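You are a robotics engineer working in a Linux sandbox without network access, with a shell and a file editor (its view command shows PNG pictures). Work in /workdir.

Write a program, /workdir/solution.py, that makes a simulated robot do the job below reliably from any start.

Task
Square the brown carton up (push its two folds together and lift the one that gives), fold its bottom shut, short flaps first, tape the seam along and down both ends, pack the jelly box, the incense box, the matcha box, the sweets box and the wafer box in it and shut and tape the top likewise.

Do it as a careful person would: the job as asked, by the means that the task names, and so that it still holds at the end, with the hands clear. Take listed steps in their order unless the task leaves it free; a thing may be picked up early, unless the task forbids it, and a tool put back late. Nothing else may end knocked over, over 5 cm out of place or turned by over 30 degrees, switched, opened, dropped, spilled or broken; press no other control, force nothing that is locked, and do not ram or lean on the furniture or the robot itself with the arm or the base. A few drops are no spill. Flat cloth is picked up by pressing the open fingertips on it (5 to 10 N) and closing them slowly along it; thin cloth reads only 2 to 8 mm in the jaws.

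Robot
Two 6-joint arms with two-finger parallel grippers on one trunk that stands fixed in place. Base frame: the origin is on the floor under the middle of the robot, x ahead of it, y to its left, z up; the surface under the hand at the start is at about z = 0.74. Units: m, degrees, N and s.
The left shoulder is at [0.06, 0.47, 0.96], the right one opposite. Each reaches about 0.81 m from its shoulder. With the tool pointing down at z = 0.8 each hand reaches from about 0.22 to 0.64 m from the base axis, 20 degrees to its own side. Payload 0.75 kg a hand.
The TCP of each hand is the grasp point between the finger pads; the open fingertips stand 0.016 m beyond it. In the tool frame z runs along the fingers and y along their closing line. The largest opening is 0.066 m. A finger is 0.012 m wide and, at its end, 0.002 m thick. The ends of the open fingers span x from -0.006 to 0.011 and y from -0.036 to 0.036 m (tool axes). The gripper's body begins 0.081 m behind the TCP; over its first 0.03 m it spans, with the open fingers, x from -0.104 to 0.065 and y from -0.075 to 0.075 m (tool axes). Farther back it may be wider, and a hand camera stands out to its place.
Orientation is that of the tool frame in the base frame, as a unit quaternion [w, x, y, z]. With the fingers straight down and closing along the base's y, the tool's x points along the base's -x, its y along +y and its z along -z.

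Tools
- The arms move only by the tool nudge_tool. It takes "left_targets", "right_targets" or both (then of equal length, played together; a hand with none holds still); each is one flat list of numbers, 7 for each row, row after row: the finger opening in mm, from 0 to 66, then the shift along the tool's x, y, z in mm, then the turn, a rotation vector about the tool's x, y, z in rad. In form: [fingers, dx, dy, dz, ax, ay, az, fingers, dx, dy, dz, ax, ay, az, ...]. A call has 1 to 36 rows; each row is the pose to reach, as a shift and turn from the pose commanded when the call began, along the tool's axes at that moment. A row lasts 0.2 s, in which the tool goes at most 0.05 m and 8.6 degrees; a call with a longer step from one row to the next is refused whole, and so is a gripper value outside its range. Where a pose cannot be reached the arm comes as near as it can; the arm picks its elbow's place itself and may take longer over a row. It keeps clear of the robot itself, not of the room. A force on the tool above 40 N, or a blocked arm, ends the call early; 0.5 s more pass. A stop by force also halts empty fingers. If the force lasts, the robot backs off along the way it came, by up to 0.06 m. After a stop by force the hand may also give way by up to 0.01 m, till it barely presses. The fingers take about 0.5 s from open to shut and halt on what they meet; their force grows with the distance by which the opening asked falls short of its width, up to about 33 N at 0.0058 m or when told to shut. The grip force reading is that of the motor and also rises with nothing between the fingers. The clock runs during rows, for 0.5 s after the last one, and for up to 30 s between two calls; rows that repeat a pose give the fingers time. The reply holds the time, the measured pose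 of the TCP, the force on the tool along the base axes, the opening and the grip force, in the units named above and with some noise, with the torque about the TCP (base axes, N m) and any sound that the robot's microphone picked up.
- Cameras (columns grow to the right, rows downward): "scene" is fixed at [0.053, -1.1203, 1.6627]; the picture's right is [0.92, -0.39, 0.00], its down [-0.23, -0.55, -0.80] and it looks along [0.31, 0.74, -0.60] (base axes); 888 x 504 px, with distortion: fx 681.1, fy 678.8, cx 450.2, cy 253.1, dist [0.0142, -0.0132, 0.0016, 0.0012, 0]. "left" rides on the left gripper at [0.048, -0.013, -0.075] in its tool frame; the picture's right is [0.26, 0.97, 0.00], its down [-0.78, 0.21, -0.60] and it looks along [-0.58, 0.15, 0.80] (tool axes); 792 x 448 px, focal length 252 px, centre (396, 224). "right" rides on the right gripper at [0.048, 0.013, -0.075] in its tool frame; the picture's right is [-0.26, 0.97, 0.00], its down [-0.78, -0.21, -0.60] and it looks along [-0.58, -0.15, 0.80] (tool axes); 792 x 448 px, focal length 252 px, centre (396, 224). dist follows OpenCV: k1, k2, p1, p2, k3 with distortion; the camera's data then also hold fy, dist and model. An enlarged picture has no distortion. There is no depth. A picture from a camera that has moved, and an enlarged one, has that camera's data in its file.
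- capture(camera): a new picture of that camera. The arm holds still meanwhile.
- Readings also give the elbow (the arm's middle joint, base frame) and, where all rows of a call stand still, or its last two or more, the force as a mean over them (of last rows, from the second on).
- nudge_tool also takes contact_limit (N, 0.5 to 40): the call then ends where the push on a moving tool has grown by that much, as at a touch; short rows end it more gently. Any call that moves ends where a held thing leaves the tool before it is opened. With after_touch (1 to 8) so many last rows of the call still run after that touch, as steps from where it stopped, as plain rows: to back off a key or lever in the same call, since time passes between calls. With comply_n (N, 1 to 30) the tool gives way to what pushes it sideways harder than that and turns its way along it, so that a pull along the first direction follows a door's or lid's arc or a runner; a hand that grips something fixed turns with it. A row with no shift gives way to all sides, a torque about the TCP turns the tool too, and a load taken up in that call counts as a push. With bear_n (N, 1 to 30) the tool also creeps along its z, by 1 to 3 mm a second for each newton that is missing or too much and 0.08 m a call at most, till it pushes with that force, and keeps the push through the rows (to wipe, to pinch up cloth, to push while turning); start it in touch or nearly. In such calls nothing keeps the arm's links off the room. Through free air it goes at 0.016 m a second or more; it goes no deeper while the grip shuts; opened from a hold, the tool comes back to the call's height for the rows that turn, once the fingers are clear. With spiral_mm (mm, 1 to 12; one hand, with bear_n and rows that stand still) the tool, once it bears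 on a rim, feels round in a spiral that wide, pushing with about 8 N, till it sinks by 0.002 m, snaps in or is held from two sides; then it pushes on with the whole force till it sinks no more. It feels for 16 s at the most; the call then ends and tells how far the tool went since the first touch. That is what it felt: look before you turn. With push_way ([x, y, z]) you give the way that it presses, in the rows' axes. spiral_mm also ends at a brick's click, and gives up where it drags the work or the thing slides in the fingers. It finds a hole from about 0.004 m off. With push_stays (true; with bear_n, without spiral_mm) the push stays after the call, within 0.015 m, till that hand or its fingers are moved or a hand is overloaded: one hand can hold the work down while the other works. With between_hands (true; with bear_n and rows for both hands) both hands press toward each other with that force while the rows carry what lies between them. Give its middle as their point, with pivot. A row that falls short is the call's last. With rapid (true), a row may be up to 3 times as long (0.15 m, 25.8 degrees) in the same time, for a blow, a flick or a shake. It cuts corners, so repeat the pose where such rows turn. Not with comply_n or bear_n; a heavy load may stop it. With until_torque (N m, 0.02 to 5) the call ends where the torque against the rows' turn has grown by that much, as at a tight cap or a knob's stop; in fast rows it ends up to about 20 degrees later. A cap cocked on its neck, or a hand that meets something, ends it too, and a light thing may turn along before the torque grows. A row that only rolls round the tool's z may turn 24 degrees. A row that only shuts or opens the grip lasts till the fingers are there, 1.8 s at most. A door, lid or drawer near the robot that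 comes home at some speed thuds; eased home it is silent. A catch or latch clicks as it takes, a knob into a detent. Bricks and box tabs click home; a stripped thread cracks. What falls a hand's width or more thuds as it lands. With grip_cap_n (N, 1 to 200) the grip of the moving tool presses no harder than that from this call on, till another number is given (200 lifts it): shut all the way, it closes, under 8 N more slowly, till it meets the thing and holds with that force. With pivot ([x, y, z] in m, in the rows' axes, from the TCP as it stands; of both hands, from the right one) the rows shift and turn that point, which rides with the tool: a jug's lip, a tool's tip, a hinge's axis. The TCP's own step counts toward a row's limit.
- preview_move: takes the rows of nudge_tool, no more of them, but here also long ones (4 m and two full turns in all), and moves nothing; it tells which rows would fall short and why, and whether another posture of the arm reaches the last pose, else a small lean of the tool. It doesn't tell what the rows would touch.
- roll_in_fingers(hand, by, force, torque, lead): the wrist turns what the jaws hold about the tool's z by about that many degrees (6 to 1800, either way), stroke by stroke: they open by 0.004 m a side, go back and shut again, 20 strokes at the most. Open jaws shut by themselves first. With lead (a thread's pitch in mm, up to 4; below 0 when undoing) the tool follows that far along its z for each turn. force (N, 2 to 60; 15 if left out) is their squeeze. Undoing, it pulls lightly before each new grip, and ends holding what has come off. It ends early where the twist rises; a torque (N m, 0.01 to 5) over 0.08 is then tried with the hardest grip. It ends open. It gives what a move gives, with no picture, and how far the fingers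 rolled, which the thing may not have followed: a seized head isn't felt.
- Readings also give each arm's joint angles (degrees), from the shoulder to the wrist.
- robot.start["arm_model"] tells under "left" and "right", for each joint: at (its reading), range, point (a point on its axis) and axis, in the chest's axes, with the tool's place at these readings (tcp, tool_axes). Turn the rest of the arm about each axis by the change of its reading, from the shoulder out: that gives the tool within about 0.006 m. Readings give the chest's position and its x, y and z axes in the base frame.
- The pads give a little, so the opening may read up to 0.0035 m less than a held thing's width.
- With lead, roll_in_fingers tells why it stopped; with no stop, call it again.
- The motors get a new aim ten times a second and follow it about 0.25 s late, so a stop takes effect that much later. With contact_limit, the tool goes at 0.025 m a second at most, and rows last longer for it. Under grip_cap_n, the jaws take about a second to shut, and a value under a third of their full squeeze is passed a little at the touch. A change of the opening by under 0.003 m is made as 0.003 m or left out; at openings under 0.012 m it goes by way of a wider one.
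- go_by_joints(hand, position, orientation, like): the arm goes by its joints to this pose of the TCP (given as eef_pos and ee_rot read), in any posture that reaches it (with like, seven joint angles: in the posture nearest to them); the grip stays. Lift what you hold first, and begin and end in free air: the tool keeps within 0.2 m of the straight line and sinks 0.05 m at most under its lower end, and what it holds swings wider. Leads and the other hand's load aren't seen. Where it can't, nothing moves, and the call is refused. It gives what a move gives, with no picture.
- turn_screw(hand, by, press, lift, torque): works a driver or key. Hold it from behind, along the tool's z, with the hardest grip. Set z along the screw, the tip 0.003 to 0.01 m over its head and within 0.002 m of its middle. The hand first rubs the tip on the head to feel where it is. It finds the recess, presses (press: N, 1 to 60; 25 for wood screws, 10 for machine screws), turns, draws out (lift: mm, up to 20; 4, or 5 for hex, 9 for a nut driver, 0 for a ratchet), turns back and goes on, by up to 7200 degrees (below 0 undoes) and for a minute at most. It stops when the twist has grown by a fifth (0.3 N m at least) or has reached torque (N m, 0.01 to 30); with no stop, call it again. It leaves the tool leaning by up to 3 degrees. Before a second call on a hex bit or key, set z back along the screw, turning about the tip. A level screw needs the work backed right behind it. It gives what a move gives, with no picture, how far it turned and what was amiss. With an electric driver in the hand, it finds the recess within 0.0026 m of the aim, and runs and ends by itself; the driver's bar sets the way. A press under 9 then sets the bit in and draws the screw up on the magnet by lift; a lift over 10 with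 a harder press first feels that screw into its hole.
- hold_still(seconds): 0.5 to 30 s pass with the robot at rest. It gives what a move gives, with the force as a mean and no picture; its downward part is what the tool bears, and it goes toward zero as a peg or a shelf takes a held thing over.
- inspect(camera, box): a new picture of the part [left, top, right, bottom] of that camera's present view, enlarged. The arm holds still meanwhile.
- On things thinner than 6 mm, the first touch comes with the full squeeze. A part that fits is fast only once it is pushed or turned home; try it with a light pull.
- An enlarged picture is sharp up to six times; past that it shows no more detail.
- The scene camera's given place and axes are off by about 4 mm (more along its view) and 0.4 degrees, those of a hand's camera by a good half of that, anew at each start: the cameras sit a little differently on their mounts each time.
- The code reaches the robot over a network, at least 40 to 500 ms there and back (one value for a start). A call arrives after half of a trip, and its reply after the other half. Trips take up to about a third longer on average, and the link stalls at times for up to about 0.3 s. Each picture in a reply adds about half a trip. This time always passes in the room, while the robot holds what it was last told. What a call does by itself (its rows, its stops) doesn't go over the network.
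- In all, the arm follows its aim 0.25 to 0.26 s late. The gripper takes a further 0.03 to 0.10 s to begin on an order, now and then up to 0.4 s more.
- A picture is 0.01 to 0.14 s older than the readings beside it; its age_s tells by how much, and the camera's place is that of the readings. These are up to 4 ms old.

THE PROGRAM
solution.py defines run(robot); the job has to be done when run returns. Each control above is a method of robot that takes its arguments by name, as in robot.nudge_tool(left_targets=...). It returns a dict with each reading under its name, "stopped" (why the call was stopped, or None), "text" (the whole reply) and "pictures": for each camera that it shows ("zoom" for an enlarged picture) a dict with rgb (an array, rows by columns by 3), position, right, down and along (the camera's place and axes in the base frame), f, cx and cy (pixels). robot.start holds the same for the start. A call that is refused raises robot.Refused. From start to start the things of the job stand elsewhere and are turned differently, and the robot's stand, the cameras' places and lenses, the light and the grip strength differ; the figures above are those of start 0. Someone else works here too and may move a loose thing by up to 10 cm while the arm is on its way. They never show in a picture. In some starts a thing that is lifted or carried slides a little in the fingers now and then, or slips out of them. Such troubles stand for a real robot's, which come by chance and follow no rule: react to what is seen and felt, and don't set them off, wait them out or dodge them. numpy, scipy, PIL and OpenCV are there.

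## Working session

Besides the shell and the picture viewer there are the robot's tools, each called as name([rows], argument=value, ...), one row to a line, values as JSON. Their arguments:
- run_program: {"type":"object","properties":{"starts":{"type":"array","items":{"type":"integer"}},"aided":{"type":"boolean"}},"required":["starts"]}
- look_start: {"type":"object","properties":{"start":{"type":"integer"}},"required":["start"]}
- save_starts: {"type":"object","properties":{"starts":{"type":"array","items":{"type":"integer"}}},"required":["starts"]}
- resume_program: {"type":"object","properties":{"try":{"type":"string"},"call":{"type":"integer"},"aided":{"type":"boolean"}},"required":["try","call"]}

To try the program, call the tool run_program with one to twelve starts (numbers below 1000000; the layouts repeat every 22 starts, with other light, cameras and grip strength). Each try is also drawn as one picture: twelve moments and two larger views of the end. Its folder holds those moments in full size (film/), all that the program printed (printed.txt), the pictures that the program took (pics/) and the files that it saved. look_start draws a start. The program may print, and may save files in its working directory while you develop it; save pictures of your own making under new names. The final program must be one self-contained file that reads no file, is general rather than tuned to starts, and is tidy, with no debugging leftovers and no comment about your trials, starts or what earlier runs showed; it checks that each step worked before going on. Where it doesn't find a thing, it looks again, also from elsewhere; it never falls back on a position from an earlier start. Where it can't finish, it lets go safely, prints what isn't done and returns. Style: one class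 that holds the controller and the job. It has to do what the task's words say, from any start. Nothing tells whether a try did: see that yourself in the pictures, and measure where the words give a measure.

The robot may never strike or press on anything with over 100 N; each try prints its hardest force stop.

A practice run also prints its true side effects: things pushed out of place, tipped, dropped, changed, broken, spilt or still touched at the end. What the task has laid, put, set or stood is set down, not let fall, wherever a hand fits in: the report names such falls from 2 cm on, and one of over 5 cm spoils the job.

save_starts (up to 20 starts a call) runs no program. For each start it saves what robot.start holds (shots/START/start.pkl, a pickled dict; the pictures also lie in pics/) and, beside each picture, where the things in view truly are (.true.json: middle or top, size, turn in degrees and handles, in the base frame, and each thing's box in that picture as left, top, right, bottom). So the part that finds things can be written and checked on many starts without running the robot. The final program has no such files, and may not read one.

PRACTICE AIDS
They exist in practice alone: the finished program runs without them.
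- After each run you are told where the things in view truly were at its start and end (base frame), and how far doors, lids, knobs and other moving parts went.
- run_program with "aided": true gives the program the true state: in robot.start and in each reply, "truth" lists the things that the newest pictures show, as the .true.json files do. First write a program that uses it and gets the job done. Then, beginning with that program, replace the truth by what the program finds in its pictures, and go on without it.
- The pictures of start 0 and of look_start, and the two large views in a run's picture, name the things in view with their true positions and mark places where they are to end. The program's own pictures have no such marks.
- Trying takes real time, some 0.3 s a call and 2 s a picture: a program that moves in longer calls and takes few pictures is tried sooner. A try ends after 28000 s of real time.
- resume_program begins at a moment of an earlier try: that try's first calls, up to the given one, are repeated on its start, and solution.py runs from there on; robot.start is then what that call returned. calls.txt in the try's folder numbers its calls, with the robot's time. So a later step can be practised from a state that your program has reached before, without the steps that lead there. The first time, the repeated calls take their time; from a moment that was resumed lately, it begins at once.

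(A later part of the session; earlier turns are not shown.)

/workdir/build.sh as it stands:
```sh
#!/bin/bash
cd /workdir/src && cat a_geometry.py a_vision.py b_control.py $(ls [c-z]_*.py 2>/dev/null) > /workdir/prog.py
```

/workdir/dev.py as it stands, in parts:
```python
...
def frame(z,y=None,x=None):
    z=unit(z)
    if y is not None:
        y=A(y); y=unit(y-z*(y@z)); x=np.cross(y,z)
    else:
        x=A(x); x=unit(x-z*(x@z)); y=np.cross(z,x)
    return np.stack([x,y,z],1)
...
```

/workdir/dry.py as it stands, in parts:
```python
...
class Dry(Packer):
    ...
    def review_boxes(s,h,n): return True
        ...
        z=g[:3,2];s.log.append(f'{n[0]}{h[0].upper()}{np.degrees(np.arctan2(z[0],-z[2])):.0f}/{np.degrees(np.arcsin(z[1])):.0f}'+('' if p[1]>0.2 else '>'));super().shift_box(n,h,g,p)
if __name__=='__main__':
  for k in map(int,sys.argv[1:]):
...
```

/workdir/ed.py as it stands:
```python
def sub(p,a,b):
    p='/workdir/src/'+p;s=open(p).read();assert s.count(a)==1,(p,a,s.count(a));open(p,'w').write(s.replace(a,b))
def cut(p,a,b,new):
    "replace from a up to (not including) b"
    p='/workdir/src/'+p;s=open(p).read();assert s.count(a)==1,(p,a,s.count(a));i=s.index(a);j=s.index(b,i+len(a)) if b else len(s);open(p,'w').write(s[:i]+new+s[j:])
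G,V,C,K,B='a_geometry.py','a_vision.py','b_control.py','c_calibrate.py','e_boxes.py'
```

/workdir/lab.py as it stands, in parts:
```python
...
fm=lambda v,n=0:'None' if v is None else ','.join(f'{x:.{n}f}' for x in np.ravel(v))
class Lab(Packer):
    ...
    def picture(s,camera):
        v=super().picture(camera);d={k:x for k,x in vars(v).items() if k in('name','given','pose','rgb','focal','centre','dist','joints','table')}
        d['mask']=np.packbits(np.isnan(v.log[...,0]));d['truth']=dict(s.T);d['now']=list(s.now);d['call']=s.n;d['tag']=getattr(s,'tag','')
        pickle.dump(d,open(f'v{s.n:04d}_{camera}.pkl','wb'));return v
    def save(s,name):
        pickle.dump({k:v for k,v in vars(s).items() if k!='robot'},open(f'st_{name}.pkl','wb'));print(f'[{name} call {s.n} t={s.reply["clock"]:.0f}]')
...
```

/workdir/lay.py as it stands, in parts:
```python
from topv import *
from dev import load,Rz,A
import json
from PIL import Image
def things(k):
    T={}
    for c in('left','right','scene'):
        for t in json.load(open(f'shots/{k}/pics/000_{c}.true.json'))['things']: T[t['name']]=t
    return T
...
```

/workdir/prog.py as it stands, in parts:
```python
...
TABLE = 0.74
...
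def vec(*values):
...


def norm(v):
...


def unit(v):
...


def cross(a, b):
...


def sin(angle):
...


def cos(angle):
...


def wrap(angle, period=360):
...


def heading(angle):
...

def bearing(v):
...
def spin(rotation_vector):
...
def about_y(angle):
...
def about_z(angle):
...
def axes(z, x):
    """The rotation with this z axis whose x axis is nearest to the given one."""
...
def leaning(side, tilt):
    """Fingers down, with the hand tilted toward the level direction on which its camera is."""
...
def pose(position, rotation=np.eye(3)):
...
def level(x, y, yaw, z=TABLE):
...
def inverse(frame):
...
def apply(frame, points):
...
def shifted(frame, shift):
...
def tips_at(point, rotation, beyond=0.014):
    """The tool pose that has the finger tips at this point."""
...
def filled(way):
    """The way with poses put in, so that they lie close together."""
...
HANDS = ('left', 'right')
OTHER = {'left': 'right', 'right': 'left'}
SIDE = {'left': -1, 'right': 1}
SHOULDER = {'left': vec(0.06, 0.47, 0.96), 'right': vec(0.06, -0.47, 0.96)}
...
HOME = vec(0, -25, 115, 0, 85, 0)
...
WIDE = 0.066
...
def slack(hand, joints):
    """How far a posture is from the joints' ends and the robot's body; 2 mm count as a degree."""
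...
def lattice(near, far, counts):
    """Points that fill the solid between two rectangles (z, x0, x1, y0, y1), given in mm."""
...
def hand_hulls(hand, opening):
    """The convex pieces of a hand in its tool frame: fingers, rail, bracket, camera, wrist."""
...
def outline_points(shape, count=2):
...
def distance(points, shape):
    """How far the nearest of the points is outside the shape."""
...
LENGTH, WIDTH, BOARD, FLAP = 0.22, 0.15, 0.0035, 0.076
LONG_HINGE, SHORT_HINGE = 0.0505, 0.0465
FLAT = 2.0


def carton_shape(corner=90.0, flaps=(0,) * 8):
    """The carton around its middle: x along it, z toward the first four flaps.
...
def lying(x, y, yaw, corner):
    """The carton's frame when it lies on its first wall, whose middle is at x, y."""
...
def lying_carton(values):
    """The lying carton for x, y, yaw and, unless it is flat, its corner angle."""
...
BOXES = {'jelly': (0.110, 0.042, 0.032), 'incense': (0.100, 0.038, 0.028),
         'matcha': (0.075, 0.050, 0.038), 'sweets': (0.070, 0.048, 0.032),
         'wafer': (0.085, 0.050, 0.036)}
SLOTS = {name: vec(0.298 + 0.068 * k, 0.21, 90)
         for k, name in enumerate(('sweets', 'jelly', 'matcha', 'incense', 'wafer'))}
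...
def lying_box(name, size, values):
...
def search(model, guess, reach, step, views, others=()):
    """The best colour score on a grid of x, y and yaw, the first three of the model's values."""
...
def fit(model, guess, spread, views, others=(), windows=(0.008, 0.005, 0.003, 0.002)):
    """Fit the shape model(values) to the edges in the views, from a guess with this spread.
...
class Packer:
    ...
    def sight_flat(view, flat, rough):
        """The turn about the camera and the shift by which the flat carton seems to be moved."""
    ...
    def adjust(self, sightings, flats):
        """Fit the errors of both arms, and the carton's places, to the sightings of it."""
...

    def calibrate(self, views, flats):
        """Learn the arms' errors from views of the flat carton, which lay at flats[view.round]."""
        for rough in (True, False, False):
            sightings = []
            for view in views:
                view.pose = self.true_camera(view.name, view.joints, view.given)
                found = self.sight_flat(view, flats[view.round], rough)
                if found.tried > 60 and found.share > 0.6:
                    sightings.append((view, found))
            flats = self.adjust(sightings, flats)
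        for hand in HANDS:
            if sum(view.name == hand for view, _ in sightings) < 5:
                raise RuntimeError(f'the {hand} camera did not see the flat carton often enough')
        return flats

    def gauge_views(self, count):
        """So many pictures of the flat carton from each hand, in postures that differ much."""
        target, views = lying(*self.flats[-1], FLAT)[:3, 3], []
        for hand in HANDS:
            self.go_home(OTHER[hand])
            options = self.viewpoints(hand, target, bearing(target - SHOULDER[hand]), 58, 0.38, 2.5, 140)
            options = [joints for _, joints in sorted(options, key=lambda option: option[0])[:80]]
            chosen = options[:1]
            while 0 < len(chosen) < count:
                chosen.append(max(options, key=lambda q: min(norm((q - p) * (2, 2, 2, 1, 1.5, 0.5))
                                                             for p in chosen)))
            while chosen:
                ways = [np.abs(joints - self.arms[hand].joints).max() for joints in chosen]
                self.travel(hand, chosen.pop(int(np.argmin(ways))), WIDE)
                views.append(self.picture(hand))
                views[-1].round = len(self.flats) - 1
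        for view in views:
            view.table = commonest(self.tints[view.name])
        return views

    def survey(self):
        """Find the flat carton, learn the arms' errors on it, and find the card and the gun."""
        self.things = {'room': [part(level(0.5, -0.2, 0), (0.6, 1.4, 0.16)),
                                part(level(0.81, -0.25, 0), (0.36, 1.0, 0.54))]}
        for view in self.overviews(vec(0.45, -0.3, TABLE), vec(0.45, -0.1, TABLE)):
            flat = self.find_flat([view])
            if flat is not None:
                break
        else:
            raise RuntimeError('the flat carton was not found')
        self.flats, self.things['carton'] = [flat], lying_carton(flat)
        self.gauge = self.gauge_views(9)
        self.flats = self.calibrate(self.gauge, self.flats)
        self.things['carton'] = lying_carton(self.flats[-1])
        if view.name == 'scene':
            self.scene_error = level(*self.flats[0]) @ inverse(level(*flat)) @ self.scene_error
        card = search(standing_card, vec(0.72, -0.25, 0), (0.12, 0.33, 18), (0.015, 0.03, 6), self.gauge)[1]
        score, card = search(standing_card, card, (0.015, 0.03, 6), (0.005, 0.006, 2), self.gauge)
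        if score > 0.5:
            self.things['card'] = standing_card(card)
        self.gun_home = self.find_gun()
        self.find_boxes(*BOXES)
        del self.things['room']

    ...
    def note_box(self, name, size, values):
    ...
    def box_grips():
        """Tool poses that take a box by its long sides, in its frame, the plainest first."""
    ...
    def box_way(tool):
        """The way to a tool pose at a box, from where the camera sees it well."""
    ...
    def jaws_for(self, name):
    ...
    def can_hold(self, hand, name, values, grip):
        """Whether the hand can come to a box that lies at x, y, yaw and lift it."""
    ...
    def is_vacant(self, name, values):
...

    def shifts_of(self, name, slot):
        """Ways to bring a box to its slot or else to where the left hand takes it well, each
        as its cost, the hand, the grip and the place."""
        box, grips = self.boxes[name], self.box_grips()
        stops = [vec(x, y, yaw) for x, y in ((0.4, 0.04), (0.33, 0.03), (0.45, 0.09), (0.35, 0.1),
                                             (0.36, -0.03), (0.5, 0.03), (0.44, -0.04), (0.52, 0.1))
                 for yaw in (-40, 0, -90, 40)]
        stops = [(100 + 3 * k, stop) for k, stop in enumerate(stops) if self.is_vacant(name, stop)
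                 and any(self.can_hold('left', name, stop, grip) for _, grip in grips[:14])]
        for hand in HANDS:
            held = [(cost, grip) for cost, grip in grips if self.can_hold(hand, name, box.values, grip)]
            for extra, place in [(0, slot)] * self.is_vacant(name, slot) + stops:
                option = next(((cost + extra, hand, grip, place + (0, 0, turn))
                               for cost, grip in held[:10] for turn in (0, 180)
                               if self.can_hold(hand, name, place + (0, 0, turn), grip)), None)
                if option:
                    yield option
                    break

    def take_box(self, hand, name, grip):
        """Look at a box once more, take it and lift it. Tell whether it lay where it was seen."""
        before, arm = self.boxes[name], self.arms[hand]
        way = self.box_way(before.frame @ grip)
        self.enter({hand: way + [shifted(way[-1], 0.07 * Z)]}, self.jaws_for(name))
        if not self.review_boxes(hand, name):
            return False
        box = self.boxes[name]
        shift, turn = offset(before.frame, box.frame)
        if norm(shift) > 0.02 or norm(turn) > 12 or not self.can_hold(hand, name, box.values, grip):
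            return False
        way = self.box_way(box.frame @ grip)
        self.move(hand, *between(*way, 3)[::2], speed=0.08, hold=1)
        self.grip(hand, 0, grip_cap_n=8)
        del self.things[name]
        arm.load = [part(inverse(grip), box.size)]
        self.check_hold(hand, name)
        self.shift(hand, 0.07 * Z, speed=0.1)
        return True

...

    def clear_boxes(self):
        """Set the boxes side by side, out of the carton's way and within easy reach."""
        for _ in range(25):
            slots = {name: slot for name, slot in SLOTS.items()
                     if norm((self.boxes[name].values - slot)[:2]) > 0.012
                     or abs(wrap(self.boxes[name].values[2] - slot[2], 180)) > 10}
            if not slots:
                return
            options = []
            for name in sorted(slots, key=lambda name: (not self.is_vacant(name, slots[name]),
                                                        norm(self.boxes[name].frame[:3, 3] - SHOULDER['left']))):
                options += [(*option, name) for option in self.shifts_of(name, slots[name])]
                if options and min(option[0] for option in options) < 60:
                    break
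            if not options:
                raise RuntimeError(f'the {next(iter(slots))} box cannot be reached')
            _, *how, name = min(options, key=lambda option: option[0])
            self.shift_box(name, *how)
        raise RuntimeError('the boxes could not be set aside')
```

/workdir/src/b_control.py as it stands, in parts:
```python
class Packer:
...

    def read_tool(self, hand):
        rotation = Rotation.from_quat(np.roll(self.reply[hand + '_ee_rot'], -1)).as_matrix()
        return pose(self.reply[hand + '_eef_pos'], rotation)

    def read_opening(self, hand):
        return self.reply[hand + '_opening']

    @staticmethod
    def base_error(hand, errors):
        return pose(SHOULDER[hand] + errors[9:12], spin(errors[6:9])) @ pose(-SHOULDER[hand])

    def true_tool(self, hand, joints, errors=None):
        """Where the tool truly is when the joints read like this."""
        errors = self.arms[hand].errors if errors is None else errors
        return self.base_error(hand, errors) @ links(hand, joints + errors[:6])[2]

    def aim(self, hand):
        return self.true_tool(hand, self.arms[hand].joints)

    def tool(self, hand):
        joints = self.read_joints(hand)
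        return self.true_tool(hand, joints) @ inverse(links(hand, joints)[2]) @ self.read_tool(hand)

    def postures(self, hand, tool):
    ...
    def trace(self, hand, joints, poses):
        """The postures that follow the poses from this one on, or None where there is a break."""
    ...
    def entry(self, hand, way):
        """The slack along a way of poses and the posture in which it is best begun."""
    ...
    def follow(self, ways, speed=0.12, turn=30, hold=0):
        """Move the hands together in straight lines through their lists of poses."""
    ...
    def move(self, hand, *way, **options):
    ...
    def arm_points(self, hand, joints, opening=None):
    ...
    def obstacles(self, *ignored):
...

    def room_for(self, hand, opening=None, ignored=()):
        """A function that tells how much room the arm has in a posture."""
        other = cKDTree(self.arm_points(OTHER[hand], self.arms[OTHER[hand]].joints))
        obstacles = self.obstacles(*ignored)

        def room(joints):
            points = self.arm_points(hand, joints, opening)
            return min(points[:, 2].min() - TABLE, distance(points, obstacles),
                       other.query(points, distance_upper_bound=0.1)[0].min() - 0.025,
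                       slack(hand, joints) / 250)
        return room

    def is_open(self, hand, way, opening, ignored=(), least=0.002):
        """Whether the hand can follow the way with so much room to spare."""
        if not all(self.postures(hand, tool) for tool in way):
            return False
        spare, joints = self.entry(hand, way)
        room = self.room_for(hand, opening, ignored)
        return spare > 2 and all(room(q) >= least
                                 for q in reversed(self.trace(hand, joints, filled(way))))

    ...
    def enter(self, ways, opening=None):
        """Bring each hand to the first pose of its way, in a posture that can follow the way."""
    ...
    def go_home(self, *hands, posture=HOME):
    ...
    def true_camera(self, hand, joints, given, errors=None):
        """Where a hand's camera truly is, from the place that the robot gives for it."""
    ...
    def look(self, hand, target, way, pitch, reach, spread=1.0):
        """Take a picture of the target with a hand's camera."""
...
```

```bash
cd /workdir && cat > t.py <<'E'
from dry import *
def why(s,h,n,val,g):
    tool=level(*val,s.boxes[n].frame[2,3])@g;way=s.box_way(tool)+[shifted(tool,0.07*Z)]
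    if not all(s.postures(h,t) for t in way): return 'far'
    sp,q=s.entry(h,way)
    if sp<=2: return 'slack'+''.join(f'({fm(q)}:{slack(h,q):.0f})' for q in s.postures(h,tool)[:1])
    P=s.trace(h,q,filled(way));r=[(min(s.arm_points(h,q,s.jaws_for(n))[:,2])-TABLE,'table') for q in P]+[(distance(s.arm_points(h,q,s.jaws_for(n)),s.things[o]),o) for q in P for o in s.things if o!=n]
    return f'{min(r)[1]}{min(r)[0]*1000:.0f}'
for k,n in ((4,'matcha'),(5,'incense'),(8,'matcha'),(13,'matcha'),(3,'sweets')):
    s=Dry(k)
    for o in BOXES:
        if o!=n: s.note_box(o,BOXES[o],SLOTS[o])
    b=s.boxes[n];print(k,n,b.values,[(f'{norm((b.frame[:3,3]-SHOULDER[h])[:2]):.3f}',f'{wrap(b.values[2]-bearing(b.frame[:3,3]-SHOULDER[h]),180):.0f}') for h in HANDS])
    for h in HANDS:
        o=[]
        for c,g in s.box_grips():
            w=why(s,h,n,b.values,g);z=g[:3,2]
            if w!='far': o.append(f'{np.degrees(np.arctan2(z[0],-z[2])):.0f}/{np.degrees(np.arcsin(z[1])):.0f}:{w}')
        print('  ',h,*o[:9])
E
python t.py
```

```text
4 matcha [  0.636  -0.069 -66.   ] [('0.789', '-23'), ('0.702', '79')]
   left
   right
5 incense [  0.666   0.163 -92.   ] [('0.679', '-65'), ('0.876', '42')]
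   left 31/13:slack(20,72,31,29,58,-88:-2) 31/13:slack(20,72,31,29,58,92:-2) 43/11:slack(16,73,32,45,58,-101:-3) 16/20:table-0 16/20:table1 53/9:slack(14,78,28,57,62,-108:-8) 32/18:table-2 32/18:table1 44/15:slack(16,68,44,50,49,-112:2)
   right
8 matcha [ 0.618  0.038 87.   ] [('0.706', '-55'), ('0.755', '45')]
   left -43/-11:slack(29,76,26,41,53,-88:-6) -53/-9:slack(26,77,28,56,53,-101:-7) -32/-18:slack(33,70,34,23,46,-77:-0) -32/-18:slack(33,70,34,23,46,103:-0) -44/-15:slack(29,70,40,45,42,-98:0) -54/-13:slack(27,72,39,62,46,-113:-2)
   right
13 matcha [  0.62   -0.046 -27.   ] [('0.761', '16'), ('0.702', '-64')]
   left 52/-5:slack(45,78,26,-23,26,38:-8) 53/-9:slack(44,76,32,-13,20,34:-6) 54/-13:slack(43,75,35,-0,16,26:-5)
   right 32/18:slack(43,75,25,-27,54,87:-5) 32/18:slack(43,75,25,-27,54,-93:-5) 44/15:slack(47,77,26,-44,55,101:-7)
3 sweets [  0.626  -0.254 159.   ] [('0.919', '31'), ('0.606', '-42')]
   left
   right -15/0:table12 -15/0:table13 -30/0:table10 -30/0:table13 -42/0:table9 -0/-8:table9 0/-8:table9 -52/0:table8 -15/8:table7
```

```bash
cd /workdir && python - <<'E'
from ed import *
cut(B,"    @staticmethod\n    def box_grips","    @staticmethod\n    def box_way",'''    @staticmethod
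    def box_grips():
        """Tool poses that take a box by its long sides, in its frame, the plainest first."""
        leans = sorted(itertools.product((0, 12, -12, 24, -24, 35, 45), (0, 5, -5, 10, -10)),
                       key=lambda lean: abs(lean[0]) + 6 * abs(lean[1]))
        return [tips_at(0.002 * Z, about_z(turn) @ spin(roll * X) @ leaning(X, tilt), 0.012)
                for tilt, roll in leans for turn in (0, 180)]

''')
cut(B,"    def shifts_of","    def take_box",'''    def plan_shift(self, name, hands, places):
        """A hand, a grip and one of the places, so that the box can be carried there."""
        for hand in hands:
            held = list(itertools.islice((grip for grip in self.box_grips() if self.can_hold(
                hand, name, self.boxes[name].values, grip)), 8))
            for grip, place, turn in itertools.product(held, places, (0, 180)):
                if self.can_hold(hand, name, place + (0, 0, turn), grip):
                    return functools.partial(self.shift_box, name, hand, grip, place + (0, 0, turn))
        return None

    def plan_direct(self, name):
        return self.is_vacant(name, SLOTS[name]) and self.plan_shift(name, ['left'], [SLOTS[name]])

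    def plan_relay(self, name):
        """Carry a box to a free place at which the left hand takes it from straight above."""
        if self.boxes[name].values[1] < 0.12 and not self.is_vacant(name, SLOTS[name]):
            return None
        stops = [vec(x, y, yaw) for x, y in ((0.35, 0.02), (0.39, 0.03), (0.32, -0.01), (0.33, 0.06),
                                             (0.42, 0.06), (0.38, 0.09), (0.46, 0.09))
                 for yaw in (-50, 55, 0, 90, 25, -25)]
        return self.plan_shift(name, HANDS, [
            stop for stop in stops if self.is_vacant(name, stop)
            and any(self.can_hold('left', name, stop, grip) for grip in self.box_grips()[:2])])

    def swept(self, name, way):
        """The places through which shut fingers push a box along their way."""
        values, size = self.boxes[name].values.copy(), vec(*self.boxes[name].size)
        fingers = lattice((16, -3, 9, -2.5, 2.5), (-58, -29, 29, -33, 33), (2, 2, 30))
        for tool in way:
            for _ in range(2):
                points = apply(inverse(level(*values)) @ tool, fingers)
                points = points[points[:, 2] < size[2]]
                depths = size[:2] / 2 - np.abs(points[:, :2])
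                k = depths.min(1).argmax()
                if depths[k].min() > 0:
                    push = np.eye(3)[depths[k].argmin()] * -np.sign(points[k])
                    lever, inertia = cross(points[k], push)[2], size[:2] @ size[:2] / 7
                    slide = depths[k].min() / (1 + lever ** 2 / inertia)
                    values += vec(*(about_z(values[2]) @ push * slide)[:2],
                                  math.degrees(slide * lever / inertia))
            yield values.copy()

    def plan_sweep(self, name):
        """Nudge a box from the side, so that it lies better for one of the hands."""
        def remoteness(values):
            return min(norm((values + 0.13 * end * heading(values[2]) - SHOULDER[hand])[:2])
                       + 0.015 * (hand == 'right') for hand in HANDS for end in (1, -1))

        box, others, options = self.boxes[name], self.obstacles(name), []
        for hand, side, deeper in itertools.product(HANDS, (1, -1), np.arange(-0.03, 0.035, 0.01)):
            out = (box.frame[:3, 3] - SHOULDER[hand]) * (1, 1, 0)
            bearings = bearing(out) + side * np.degrees(np.arange(-0.09, 0.1, 0.003) / norm(out))
            way = [tips_at(SHOULDER[hand] * (1, 1, 0) + heading(angle) * (norm(out) + deeper)
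                           + (TABLE + 0.014) * Z, leaning(-heading(angle), 46)) for angle in bearings]
            places = list(self.swept(name, way))
            first = max(0, sum((place == box.values).all() for place in places) - 6)
            for last in range(first + 9, len(way), 3):
                shape = lying_box(name, box.size, places[last])
                if distance(outline_points(shape, 3), others) < 0.003:
                    break
                options.append((remoteness(places[last]) + 0.0003 * (last - first), hand, places[last],
                                [shifted(way[first], 0.07 * Z), *way[first:last + 1:3], way[last - 4],
                                 shifted(way[last - 4], 0.07 * unit(Z - way[last][:3, 2]))]))
        for cost, hand, place, way in sorted(options, key=lambda option: option[0]):
            if cost < remoteness(box.values) and self.is_open(hand, way, 0, (name,)):
                return functools.partial(self.sweep_box, name, hand, way, place)
        return None

    def sweep_box(self, name, hand, way, place):
        self.go_home(OTHER[hand])
        before = self.boxes[name].values
        self.look(hand, self.boxes[name].frame[:3, 3], bearing(way[0][:3, 2]), 50, 0.25, 0.6)
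        if self.review_boxes(hand, name) and norm((self.boxes[name].values - before)[:2]) < 0.006:
            self.enter({hand: way}, 0)
            self.move(hand, *way[1:], speed=0.06)
            self.note_box(name, self.boxes[name].size, place)
            self.look(hand, self.boxes[name].frame[:3, 3], bearing(way[-1][:3, 2]), 50, 0.25, 0.6)
            self.review_boxes(hand, name)

''')
cut(B,"    def clear_boxes",None,'''    def is_parked(self, name):
        miss = self.boxes[name].values - SLOTS[name]
        return abs(miss[0]) < 0.007 and abs(miss[1]) < 0.02 and abs(wrap(miss[2], 180)) < 8

    def clear_boxes(self):
        """Set the boxes side by side, out of the carton's way and within easy reach."""
        for _ in range(25):
            names = sorted((name for name in BOXES if not self.is_parked(name)),
                           key=lambda name: norm(self.boxes[name].frame[:3, 3] - SHOULDER['left']))
            if not names:
                return
            plans = (planner(name) for planner in (self.plan_direct, self.plan_relay, self.plan_sweep)
                     for name in names)
            step = next(filter(None, plans), None)
            if step is None:
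                raise RuntimeError(f'the {names[0]} box cannot be reached')
            step()
        raise RuntimeError('the boxes could not be set aside')
''')
sub(C,"        return spare > 2 and all(","        return spare > 1 and all(")
sub(C,'''            return min(points[:, 2].min() - TABLE, distance(points, obstacles),
                       other.query(points, distance_upper_bound=0.1)[0].min() - 0.025,
                       slack(hand, joints) / 250)''','''            return min(points[:, 2].min() - TABLE, distance(points, obstacles),
                       other.query(points, distance_upper_bound=0.1)[0].min() - 0.025,
                       slack(hand, joints) / 250)''')
E
./build.sh; python - <<'E'
s=open('/workdir/dry.py').read()
s=s.replace("if __name__","    def sweep_box(s,n,h,w,p): s.log.append(f'{n[0]}{h[0].upper()}~{fm((p-s.boxes[n].values)*(1000,1000,1))}');super().sweep_box(n,h,w,p)\nif __name__")
open('/workdir/dry.py','w').write(s)
E
(python dry.py 0 1 2 3 4 5 6 7 8 9 10 > /tmp/a.txt 2>&1 &  python dry.py 11 12 13 14 15 16 17 18 19 20 21 > /tmp/b.txt 2>&1; wait); cat /tmp/a.txt /tmp/b.txt
```

```text
0 jL0/0 sL0/0 wL0/0 iL0/0 mL-12/0  cpu 1 sim 109
1 jL0/0 sL0/0 wL-12/0 iL12/5 mR45/-0> mL-24/-5  cpu 2 sim 151
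2 sL0/0 jL0/0 mL-12/0 wL35/-0 iR-12/0> iR~-102,96,-33 iL24/0> iL0/0  cpu 4 sim 178
3 jL0/0 mL0/0 wL35/-0 iR0/0> iR~-102,96,-33 iL24/0> iL0/0 sR-12/0> sR~-87,98,-14 sL24/0  cpu 6 sim 232
4 iL0/0 jL12/-0 wL24/-0 sL24/-0 mR~-39,103,-7 mL45/-0> mL0/0  cpu 3 sim 169
5 jL0/0 mL0/0 sL0/0 wL24/-0 iL~8,8,8 the incense box cannot be reached cpu 4 sim 105
6 jL0/0 sL0/0 iL12/-0 wL12/-0 mL24/-0  cpu 1 sim 111
7 sL0/0 jL0/0 iL0/0 wL12/-0 mR35/-0> mR~-134,63,3 mL-24/5  cpu 3 sim 174
8 sL0/0 jL0/0 iL0/0 wL35/-0 mL~3,-24,21 mL~-16,-10,29 mL-45/0> mL0/0  cpu 3 sim 163
9 sL0/0 jL0/0 iL12/-5 wL35/-0 mR~-25,115,-48 mR45/-0> mR~-10,22,-21 mL-24/0  cpu 4 sim 176
10 jL0/0 sL12/-5 wL-12/0 iR-35/0> iR~-102,96,-33 iL24/5 mL~12,55,21 mL35/-0> mL0/0  cpu 5 sim 199
11 sL0/0 wL0/0 jL0/0 mL-24/0 iR35/-4> iR~-102,96,-33 iL-12/0  cpu 3 sim 161
12 jL0/0 wL0/0 iL0/0 mL0/0 sL45/7> sL0/0  cpu 1 sim 146
13 jL0/0 sL0/0 iL0/0 wL~-3,-66,51 wL~-16,-27,29 mR~-59,67,3 mR~-109,94,7 mR~-28,16,-17 mR~-4,5,-5 mL24/-0 the wafer box cannot be reached cpu 10 sim 183
14 jL0/0 sL0/0 iL0/0 mL-24/-9 wL~39,81,43 wL35/-0  cpu 2 sim 111
15 jL0/0 mL0/0 iL0/0 sL12/-0 wR24/-0> wR~-82,101,-14 wL-24/0  cpu 3 sim 158
16 jL0/0 wL0/0 sL-12/0 iL-12/-5 mL-35/0> mL0/0  cpu 2 sim 123
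17 jL0/0 iL0/0 sL-24/5 wL35/-0 mR35/-0> mR~-134,63,3 mL0/10  cpu 3 sim 179
18 jL0/0 sL0/0 iL0/0 mL45/-7> mL0/0 wR12/-0> wR~-82,101,-14 wL24/-0  cpu 3 sim 199
19 iL0/0 mL0/0 jL0/0 sL0/0 wL-35/0  cpu 2 sim 115
20 mL0/0 wL0/0 sL0/0 jL0/0 iL0/0  cpu 1 sim 117
21 mL0/0 jL0/0 iL12/0 sL12/-0 wR~-83,121,-12 wL-24/0  cpu 2 sim 131
```

```bash
cd /workdir && python - <<'E'
from ed import *
sub(C,'''    def room_for(self, hand, opening=None, ignored=()):
        """A function that tells how much room the arm has in a posture."""
        other = cKDTree(self.arm_points(OTHER[hand], self.arms[OTHER[hand]].joints))
''','''    def room_for(self, hand, opening=None, ignored=(), alone=False):
        """A function that tells how much room the arm has in a posture."""
        other = cKDTree(self.arm_points(OTHER[hand], HOME if alone else self.arms[OTHER[hand]].joints))
''')
sub(C,"room = self.room_for(hand, opening, ignored)","room = self.room_for(hand, opening, ignored, alone=True)")
sub(C,'''"""Whether the hand can follow the way with so much room to spare."""''','''"""Whether the hand can follow the way with room to spare, once the other is at home."""''')
sub(B,"for hand, side, deeper in itertools.product(HANDS, (1, -1), np.arange(-0.03, 0.035, 0.01)):","for hand, side, tilt, deeper in itertools.product(HANDS, (1, -1), (34, 46),\n                                                          np.arange(-0.04, 0.035, 0.01)):")
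sub(B,"(TABLE + 0.014) * Z, leaning(-heading(angle), 46))","(TABLE + 0.016) * Z, leaning(-heading(angle), tilt))")
sub(B,"            places = list(self.swept(name, way))\n","            if not self.postures(hand, way[0]):\n                continue\n            places = list(self.swept(name, way))\n")
E
./build.sh; (python dry.py 0 1 2 3 4 5 6 7 8 9 10 > /tmp/a.txt 2>&1 &  python dry.py 11 12 13 14 15 16 17 18 19 20 21 > /tmp/b.txt 2>&1; wait); cat /tmp/a.txt /tmp/b.txt | grep '[>~]'; python - <<'E'
import sys;sys.path.insert(0,'/workdir')
from dry import *
for k in (5,13):
    s=Dry(k);print({n:fm(b.values,3) for n,b in s.boxes.items()},s.things['card'][0].pose[:3,3])
    try: s.clear_boxes()
    except RuntimeError: pass
    print({n:fm(b.values,3) for n,b in s.boxes.items()})
E
```

```text
1 jL0/0 sL0/0 wL-12/0 iL12/5 mR45/-0> mL0/0  cpu 1 sim 144
2 sL0/0 jL0/0 mL-12/0 wL35/-0 iR-12/0> iL0/0  cpu 1 sim 150
3 jL0/0 mL0/0 wL35/-0 iR0/0> iL0/0 sR-12/0> sL0/0  cpu 2 sim 187
4 iL0/0 jL12/-0 wL24/-0 sL24/-0 mR~-36,103,-8 mL45/-0> mL0/0  cpu 3 sim 169
5 jL0/0 mL0/0 sL0/0 wL24/-0 iL~35,110,63 iL24/-0> iL0/0  cpu 2 sim 149
7 sL0/0 jL0/0 iL0/0 wL12/-0 mR35/-0> mL0/0  cpu 1 sim 154
8 sL0/0 jL0/0 iL0/0 wL35/-0 mL~60,123,24 mL-45/-4> mL0/0  cpu 2 sim 163
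9 sL0/0 jL0/0 iL12/-5 wL35/-0 mR~46,-32,50 mR-35/0> mL0/0  cpu 2 sim 171
10 jL0/0 sL12/-5 wL-12/0 iR-35/0> iL0/0 mL~26,81,25 mL45/-0> mL0/0  cpu 3 sim 184
11 sL0/0 wL0/0 jL0/0 mL-24/0 iR35/-4> iL0/0  cpu 1 sim 145
12 jL0/0 wL0/0 iL0/0 mL0/0 sL45/7> sL0/0  cpu 1 sim 146
13 jL0/0 sL0/0 iL0/0 wL~-4,-66,51 wL~-17,-31,28 mR~-95,112,-25 mL12/-0 the wafer box cannot be reached cpu 6 sim 154
14 jL0/0 sL0/0 iL0/0 mL-24/-9 wL~48,112,44 wL35/-0  cpu 2 sim 114
15 jL0/0 mL0/0 iL0/0 sL12/-0 wR24/-0> wL0/0  cpu 1 sim 142
16 jL0/0 wL0/0 sL-12/0 iL-12/-5 mL-35/0> mL0/0  cpu 2 sim 123
17 jL0/0 iL0/0 sL-24/5 wL35/-0 mR35/-0> mL0/0  cpu 1 sim 160
18 jL0/0 sL0/0 iL0/0 mL45/-7> mL0/0 wR12/-0> wL0/0  cpu 2 sim 187
21 mL0/0 jL0/0 iL12/0 sL12/-0 wR~-82,124,-11 wL-12/0  cpu 2 sim 135
{'jelly': '0.420,0.223,-93.000', 'incense': '0.666,0.163,-92.000', 'matcha': '0.336,0.085,6.000', 'sweets': '0.551,0.238,-140.000', 'wafer': '0.525,0.044,-94.000'} [ 0.8347 -0.19    0.8666]
{'jelly': '0.366,0.210,90.000', 'incense': '0.502,0.210,90.000', 'matcha': '0.434,0.210,90.000', 'sweets': '0.298,0.210,90.000', 'wafer': '0.570,0.210,270.000'}
{'jelly': '0.337,0.113,77.000', 'incense': '0.508,0.117,34.000', 'matcha': '0.620,-0.046,-27.000', 'sweets': '0.473,0.242,141.000', 'wafer': '0.676,0.133,-119.000'} [ 0.8247 -0.13    0.8666]
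{'jelly': '0.366,0.210,90.000', 'incense': '0.502,0.210,90.000', 'matcha': '0.434,0.210,90.000', 'sweets': '0.298,0.210,90.000', 'wafer': '0.655,0.036,-40.490'}
```

```bash
cd /workdir && python - <<'E'
from ed import *
sub(B,"(0, 12, -12, 24, -24, 35, 45)","(0, 12, -12, 24, -24, 35, 45, 52)")
sub(K,"self.flats, self.things['carton'] = [flat], lying_carton(flat)\n        self.gauge = self.gauge_views(9)\n        self.flats = self.calibrate(self.gauge, self.flats)\n        self.things['carton'] = lying_carton(self.flats[-1])\n","self.flats, self.gauge = [], []\n        self.calibrate(flat, 9)\n")
cut(K,"    def calibrate(self","    def gauge_views",'''    def calibrate(self, flat, count):
        """Learn the arms' errors from so many more views of the flat carton, which lies near flat."""
        self.note_lying(vec(*flat[:3], FLAT))
        self.flats.append(flat[:3])
        self.gauge += self.gauge_views(count)
        for rough in (len(self.flats) == 1, False, False):
            sightings = []
            for view in self.gauge:
                view.pose = self.true_camera(view.name, view.joints, view.given)
                found = self.sight_flat(view, self.flats[view.round], rough)
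                if found.tried > 60 and found.share > 0.6:
                    sightings.append((view, found))
            self.flats = self.adjust(sightings, self.flats)
        for hand in HANDS:
            if sum(view.name == hand and view.round == len(self.flats) - 1
                   for view, _ in sightings) < count / 2:
                raise RuntimeError(f'the {hand} camera did not see the flat carton often enough')
        self.note_lying(vec(*self.flats[-1], FLAT))

''')
open('/workdir/src/f_square.py','w').write('''
    # ------------------------------------------------------------ squaring the carton up

    def note_lying(self, values):
        self.lying = values
        self.things['carton'] = lying_carton(values)

    def carton_views(self, hands, target, pitch=50, reach=0.38, spread=0.7):
        return [self.look(hand, target, 42 * SIDE[hand], pitch, reach, spread) for hand in hands]

    def see_lying(self, hands, corners):
        """Find the lying carton again, and how far it is open."""
        others = self.obstacles('carton')
        for reach, spread in (((0.05, 0.05, 20), 0.7), ((0.15, 0.15, 60), 2.0)):
            views = self.carton_views(hands, lying(*self.lying)[:3, 3], 58, 0.4, spread)
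            options = []
            for corner in corners:
                _, guess = search(lying_carton, vec(*self.lying[:3], corner), reach, (0.012, 0.012, 5),
                                  views, others)
                options.append(search(lying_carton, guess, (0.012, 0.012, 5), (0.004, 0.004, 1.6),
                                      views, others))
            score, guess = max(options, key=lambda option: option[0])
            found = fit(lying_carton, guess, (0.008, 0.008, 3, 8 if guess[3] > FLAT else 0.01), views,
                        others, (0.012, 0.008, 0.005, 0.003, 0.002))
            if score > 0.25 * len(views) and found.share > 0.5:
                return self.note_lying(found.values)
        raise RuntimeError('the lying carton was not found')

    def drag_flat(self, goal):
        """Slide the flat carton toward x, y, yaw under the open fingers of the right hand.

        It only turns while it slides, so small circles lengthen the way where that is needed.
        """
        spot = vec(0.085, 0, 0.0075)
        start, end = (apply(level(*values[:3]), spot) for values in (self.lying, goal))
        turn = wrap(goal[2] - self.lying[2])
        loops = max(0, math.ceil((abs(turn) * 0.007 - norm(end - start)) / 0.09))
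        points = list(np.linspace(start, end, 6))
        points += [end + 0.015 * (heading(angle) - X) for angle in range(45, 360 * loops + 1, 45)]
        lengths = np.cumsum([0] + [norm(b - a) + 1e-4 for a, b in zip(points, points[1:])])
        ways = []
        for facing in range(0, 360, 45):
            way = [tips_at(point - 0.006 * Z, leaning(heading(facing + turn * length / lengths[-1]), 0),
                           0.016) for point, length in zip(points, lengths)]
            ways.append([shifted(way[0], 0.06 * Z), *way, shifted(way[-1], 0.06 * Z)])
        way = max(ways, key=lambda way: min(self.entry('right', way[:7] + way[-2:])[0], 10)
                  + way[1][0, 0] + way[-1][0, 0])
        self.enter({'right': way}, WIDE)
        self.move('right', way[1], speed=0.06)
        self.move('right', *way[2:], speed=0.08)
        self.note_lying(vec(*goal, FLAT))

    @staticmethod
    def anchor_way(flat):
        """The left hand's way to where its shut fingers stand on the table behind the near fold."""
        frame = level(*flat[:3])
        tool = frame @ tips_at(vec(-0.12, 0, 0.001), axes(X * sin(48) - Z * cos(48), -Y), 0.016)
        return [shifted(tool, frame[:3, :3] @ by) for by in (vec(-0.05, 0, 0.1), vec(-0.008, 0, 0.015))] + [tool]

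    @staticmethod
    def pusher(flat, corner, ahead, above=0.0):
        """The right hand with its tips at the far fold, or so far ahead, at this corner angle."""
        tips = vec(0.1135 + WIDTH * cos(corner) - ahead, 0, 0.005 + 0.144 * sin(corner) + above)
        return level(*flat[:3]) @ tips_at(tips, axes(-X * sin(25) - Z * cos(25), -X), 0.016)

    def bring_flat(self):
        """Slide the flat carton to a place at which both hands get at its folds."""
        goals = [vec(x, y, yaw) for yaw in (-90, -80, -100) for y in (-0.15, -0.135)
                 for x in (0.41, 0.385, 0.44, 0.36)]
        rooms = [self.room_at_fold(goal) for goal in goals]
        goal = goals[int(np.argmax(np.minimum(rooms, 0.02)))]
        for _ in range(7):
            miss = self.lying[:3] - goal
            if norm(miss[:2]) < 0.01 and abs(wrap(miss[2])) < 4:
                return
            self.drag_flat(goal - (0.02 if abs(wrap(miss[2])) > 35 else 0) * X)
            self.see_lying(['right'], [FLAT])
        raise RuntimeError('the flat carton does not slide')

    def room_at_fold(self, flat):
        tool = self.pusher(flat, 0, -0.017)
        return distance(apply(tool, np.concatenate(hand_hulls('right', WIDE))), self.obstacles('carton'))

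    def open_flat(self, firmness):
        """Push the folds together, lift the one that gives and bend it past square to its stop."""
        flat, corner = self.lying, max(self.lying[3] - FLAT, 0)
        anchor, near = self.anchor_way(flat), self.pusher(flat, corner, -0.014)
        lift = [self.pusher(flat, angle, firmness) for angle in (corner, 5, 10, 20, 30, 45, 60, 75, 86)
                if angle >= corner]
        bend = [self.pusher(flat, angle, ahead, -0.001) for angle, ahead in (
            (100, 0.012), (115, 0.012), (130, 0.009), (145, 0.002), (155, -0.003), (165, -0.008),
            (150, -0.008), (135, -0.008), (120, -0.008))]
        away = [self.pusher(flat, 110, -0.008, 0.05), self.pusher(flat, 90, -0.05, 0.09)]
        push = [shifted(near, 0.1 * Z), shifted(near, 0.015 * Z), near]
        self.enter({'left': anchor}, 0)
        self.enter({'right': push + lift + bend + away}, WIDE)
        self.follow({'left': anchor[1:2], 'right': push[1:2]})
        self.follow({'left': anchor[2:], 'right': push[2:]}, speed=0.03, hold=1)
        self.move('right', lift[0], speed=0.03)
        self.move('right', *lift[1:], speed=0.05)
        self.move('left', shifted(anchor[2], 0.02 * Z - 0.05 * heading(flat[2])),
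                  shifted(anchor[0], 0.1 * Z - 0.06 * heading(flat[2])))
        self.move('right', *bend[:6], speed=0.05, hold=5)
        self.move('right', *bend[6:], *away, speed=0.08)
        self.note_lying(vec(*flat[:3], 90))

    def square_up(self):
        for firmness in (0.017, 0.022, 0.014, 0.026):
            if self.lying[3] < 10:
                self.bring_flat()
            if len(self.flats) < 2:
                self.calibrate(self.lying, 5)
            self.open_flat(firmness)
            self.see_lying(HANDS, [FLAT, 20, 35, 50, 65, 80, 90, 100])
            if abs(self.lying[3] - 90) < 7:
                return
        raise RuntimeError('the carton does not stay square')

    def stand_up(self):
        """Pinch the upper wall of the lying tube and stand the tube up, its bottom upward."""
        start = lying(*self.lying)
        grip = pose(vec(0, WIDTH / 2 * sin(self.lying[3]) - BOARD / 2, LONG_HINGE)
                    + X * WIDTH / 2 * cos(self.lying[3]), axes(-Z - 0.05 * Y, X))
        raised = [pose((0.42, -0.13, 0.905), about_y(pitch) @ lying(0, 0, -90, 90)[:3, :3])
                  for pitch in range(0, 91, 15)]
        ways = []
        for sense, half in itertools.product((1, -1), (0, 180)):
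            turned = [level(*(vec(0.42, -0.13, -90) + k * vec(BENCH[0] - 0.42, 0.13, 180 * sense)), 0.9)
                      for k in np.linspace(0, 1, 7)[1:]]
            way = [frame @ grip @ pose((0, 0, 0), about_z(half)) for frame in
                   [start @ pose(0.1 * Z), start, shifted(start, 0.03 * Z), *raised, *turned,
                    level(*BENCH[:2], 90, ON_FLAPS - 0.001)]]
            ways.append(way + [shifted(way[-1], 0.1 * Z)])
        way = max(ways, key=lambda way: self.entry('right', way)[0])
        self.go_home('left')
        self.enter({'right': way}, 0.04)
        self.move('right', way[1], speed=0.08)
        self.grip('right', 0)
        self.move('right', way[2], speed=0.08)
        self.move('right', *way[3:-2], speed=0.1)
        self.move('right', way[-2], speed=0.05)
        self.grip('right', 0.03)
        self.move('right', way[-1])
''')
sub(G,"FLAT = 2.0\n","FLAT = 2.0\nON_FLAPS, UPRIGHT = TABLE + LONG_HINGE + FLAP, TABLE + 0.0525\nBENCH = vec(0.36, 0, -90)\n")
E
./build.sh; grep -n "def tipz" -A4 dev2.py; grep -n "def cparts" -A22 dev2.py; cat > t.py <<'E'
from dry import *
s=Dry(8)
for o in BOXES: s.note_box(o,BOXES[o],SLOTS[o])
s.note_lying(vec(*s.flats[0],FLAT));s.drag_flat(vec(.41,-.15,-90));print(s.robot.t)
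s.open_flat(0.017);print(s.robot.t)
e=s.entry
def ent(h,w): r=e(h,w);print(r);return r
s.entry=ent
s.stand_up();print(s.robot.t)
E
python t.py; python dry.py 13
```

```text
100:def tipz(R,o=66):
101-    "depth of the lowest fingertip point below the TCP"
102-    return max(-(R@A(x,y*(o/2000+0.003),0.016))[2] for x in(-.006,.008) for y in(-1,1))
103-ROLLER=A(0.235,-0.034,0)
104-def gunR(s,beta):
124:def cparts(w,fl={}):
125-    "centres of the carton's parts in the root frame (origin front wall centre; x to right wall, y to top, z inward)"
126-    e=A(cosd(w),0,sind(w));c0=A(-.11,0,TH/2);c1=A(.11,0,TH/2);c2=c1+.15*e;c3=c0+.15*e;out={}
127-    for n,a,b,hh in(('front',c0,c1,.0505),('right',c1,c2,.0465),('back',c2,c3,.0505),('left',c3,c0,.0465)):
128-        t=unit(b-a);inn=np.cross(t,A(0,1,0));m=(a+b)/2-inn*TH/2;out[n+' wall' if n!='front' else 'brown carton']=m
129-        for e_,sg in(('top',1),('bottom',-1)):
130-            k=f'{n} {e_} flap';f=fl.get(k,0);out[k]=m+A(0,sg*hh,0)+.0382*(A(0,sg,0)*cosd(f)+inn*sind(f))
131-    return out
132-def cstate(d):
133-    "root position, root axes and wall angle from the truth"
134-    N=d.Tnow;w=next((t['now'] if n!='back wall' else 180-t['now'] for n,t in N.items() if n.endswith('wall')),None)
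135-    if w is None: w=d.x.get('w',90)
136-    d.x['w']=w
137-    P=cparts(w,{n:t['now'] for n,t in N.items() if 'flap' in n});ks=[k for k in P if k in N]
138-    X=A([P[k] for k in ks]);Y=A([N[k]['centre'] for k in ks]);R=Rot.align_vectors(Y-Y.mean(0),X-X.mean(0))[0].as_matrix()
139-    return Y.mean(0)-R@X.mean(0),R,w
140-def cshow(d,tag=''):
141-    c,R,w=cstate(d);m=c+R@A(.075*cosd(w),0,.075*sind(w)+TH/2)
142-    print(tag,'mid',fm(m*1000),'u',fm(R[:,0],2),'v',fm(R[:,1],2),f'w={w:.0f}',' '.join(f"{''.join(x[0] for x in n.split()[:2])}={t['now']:.0f}" for n,t in sorted(d.Tnow.items()) if 'flap' in n and abs(t['now'])>1.5),[n for n in d.Tnow if n.split()[-1] not in('box','flap','wall','gun','inside','carton')] or '')
143-    return c,R,w,m
144-def touch_pose(c,inward,close,tilt,cam,press=0):
145-    "open fingertips on a wall at c; close = closing axis; tool tilted by tilt towards 'cam' side (cam = tool x at zero tilt)"
146-    z=inward*cosd(tilt)+cam*sind(tilt);x=cam*cosd(tilt)-inward*sind(tilt);R=np.stack([x,np.cross(z,x),z],1)
27.40681705482768
64.30569573266193
(-1, None)
(-1, None)
(np.float64(8.363767932694778), array([ 90.0091,  32.4213, 126.3049, -88.9522,  87.3361,  68.702 ]))
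(-1, None)
(np.float64(8.363767932694778), array([ 90.0091,  32.4213, 126.3049, -88.9522,  87.3361,  68.702 ]))
98.81253632074933
13 jL0/0 sL0/0 iL0/0 wL~-4,-66,51 wL~-17,-31,28 wL52/-6 mR~-95,112,-25 mL12/-0  cpu 5 sim 163
```

```bash
cd /workdir && python - <<'E'
from ed import *
F='f_square.py'
sub(F,"vec(-0.12, 0, 0.001)","vec(-0.12, 0, 0.002)")
sub(F,"0.005 + 0.144 * sin(corner) + above","0.0074 + 0.144 * sin(corner) + above")
sub(F,"axes(-X * sin(25) - Z * cos(25), -X), 0.016)","leaning(X, 25), 0.016)")
sub(F,"self.pusher(flat, corner, -0.014)","self.pusher(flat, corner, -0.015)")
sub(F,'''ahead, -0.001) for angle, ahead in (
            (100, 0.012), (115, 0.012), (130, 0.009), (145, 0.002), (155, -0.003), (165, -0.008),
            (150, -0.008), (135, -0.008), (120, -0.008))]
        away = [self.pusher(flat, 110, -0.008, 0.05)''','''ahead, -0.002) for angle, ahead in (
            (100, 0.018), (115, 0.018), (130, 0.015), (145, 0.008), (155, 0.003), (165, -0.002),
            (150, -0.002), (135, -0.002), (120, -0.002))]
        away = [self.pusher(flat, 110, -0.002, 0.05)''')
sub(F,"(0.017, 0.022, 0.014, 0.026)","(0.023, 0.028, 0.02, 0.032)")
E
./build.sh; cat >> lab.py <<'E'
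def cparts(w,fl={}):
    TH=BOARD;e=vec(cos(w),0,sin(w));c0=vec(-.11,0,TH/2);c1=vec(.11,0,TH/2);c2=c1+.15*e;c3=c0+.15*e;out={}
    for n,a,b,hh in(('front',c0,c1,.0505),('right',c1,c2,.0465),('back',c2,c3,.0505),('left',c3,c0,.0465)):
        t=unit(b-a);inn=np.cross(t,Y);m=(a+b)/2-inn*TH/2;out[n+' wall' if n!='front' else 'brown carton']=m
        for e_,sg in(('top',1),('bottom',-1)):
            k=f'{n} {e_} flap';f=fl.get(k,0);out[k]=m+vec(0,sg*hh,0)+.0382*(vec(0,sg,0)*cos(f)+inn*sin(f))
    return out
def ctrue(N,w0=90):
    "true carton from truth: root, axes, corner, middle"
    w=next((t['now'] if n!='back wall' else 180-t['now'] for n,t in N.items() if n.endswith('wall')),w0)
    P=cparts(w,{n:t['now'] for n,t in N.items() if 'flap' in n});ks=[k for k in P if k in N]
    if len(ks)<3: return None
    A=np.array([P[k] for k in ks]);B=np.array([N[k]['centre'] for k in ks]);R=Rotation.align_vectors(B-B.mean(0),A-A.mean(0))[0].as_matrix();c=B.mean(0)-R@A.mean(0)
    return c,R,w,c+R@vec(.075*cos(w),0,.075*sin(w)+BOARD/2)
def ctext(N):
    r=ctrue(N)
    if r is None: return 'unseen'
    c,R,w,m=r;up=int(np.abs(R[2]).argmax())
    return (f'root {fm(c[:2]*1000)}' if up==2 else f'mid {fm(m*1000)}')+f' yaw {bearing(R[:,0]):.1f} {"-+"[int(R[2,up]>0)]}{"uvn"[up]} tilt {np.degrees(np.arccos(abs(R[2,up]))):.0f} w {w:.0f} '+' '.join(f"{''.join(x[0] for x in n.split()[:2])}={t['now']:.0f}" for n,t in sorted(N.items()) if 'flap' in n and abs(t['now'])>2.5)
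def traced(cls,names):
    "print a line after each of these methods"
    for name,show in names.items():
        def wrapm(f,name,show):
            def g(s,*a,**k):
                try: r=f(s,*a,**k)
                except RuntimeError as e: print(f'#{s.n} {name} RAISED {e}');raise
                x=show(s,r,*a)
                if x is not None: print(f'#{s.n} {name} {x}')
                return r
            return g
        setattr(cls,name,wrapm(getattr(cls,name),name,show))
def boxerr(s,n):
    t=s.T.get(n+' box');b=s.boxes[n]
    return f"{fm((b.values[:2]-t['centre'][:2])*1000)},{wrap(b.values[2]-t['yaw'],180):.0f}"+(f" tilt{t['tilt']}" if t['tilt'] else '') if t else '?'
def gtext(g): z=g[:3,2];return f'{np.degrees(np.arctan2(z[0],-z[2])):.0f}/{np.degrees(np.arcsin(z[1])):.0f}'
traced(Lab,{'shift_box':lambda s,r,n,h,g,p:f'{n} {h[0]} {gtext(g)} off {fm((s.boxes[n].values-p)[:2]*1000)},{wrap((s.boxes[n].values-p)[2],180):.0f} err {boxerr(s,n)}',
 'sweep_box':lambda s,r,n,h,w,p:f'{n} {h[0]} off {fm((s.boxes[n].values-p)[:2]*1000)},{wrap((s.boxes[n].values-p)[2],180):.0f} err {boxerr(s,n)}',
 'find_boxes':lambda s,r,*N:' '.join(f'{n[0]}:{boxerr(s,n)}' for n in N),
 'see_lying':lambda s,r,*a:f'{fm(s.lying*(1000,1000,1,1))} | {ctext(s.now)}','calibrate':lambda s,r,*a:f'{fm(s.lying*(1000,1000,1,1),1)} | {ctext(s.now)}'})
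E
cat > solution.py <<'E'
import sys;sys.path.insert(0,'/workdir')
from lab import *
def run(robot):
    s=Lab(robot)
    try:
        s.survey();s.save('survey');s.clear_boxes();s.save('clear');s.square_up();s.save('square');s.stand_up();s.save('stand');s.picture('scene');print(ctext(s.now))
    except RuntimeError as e: print('FAILED',e)
E
```

```text
(no output)
```

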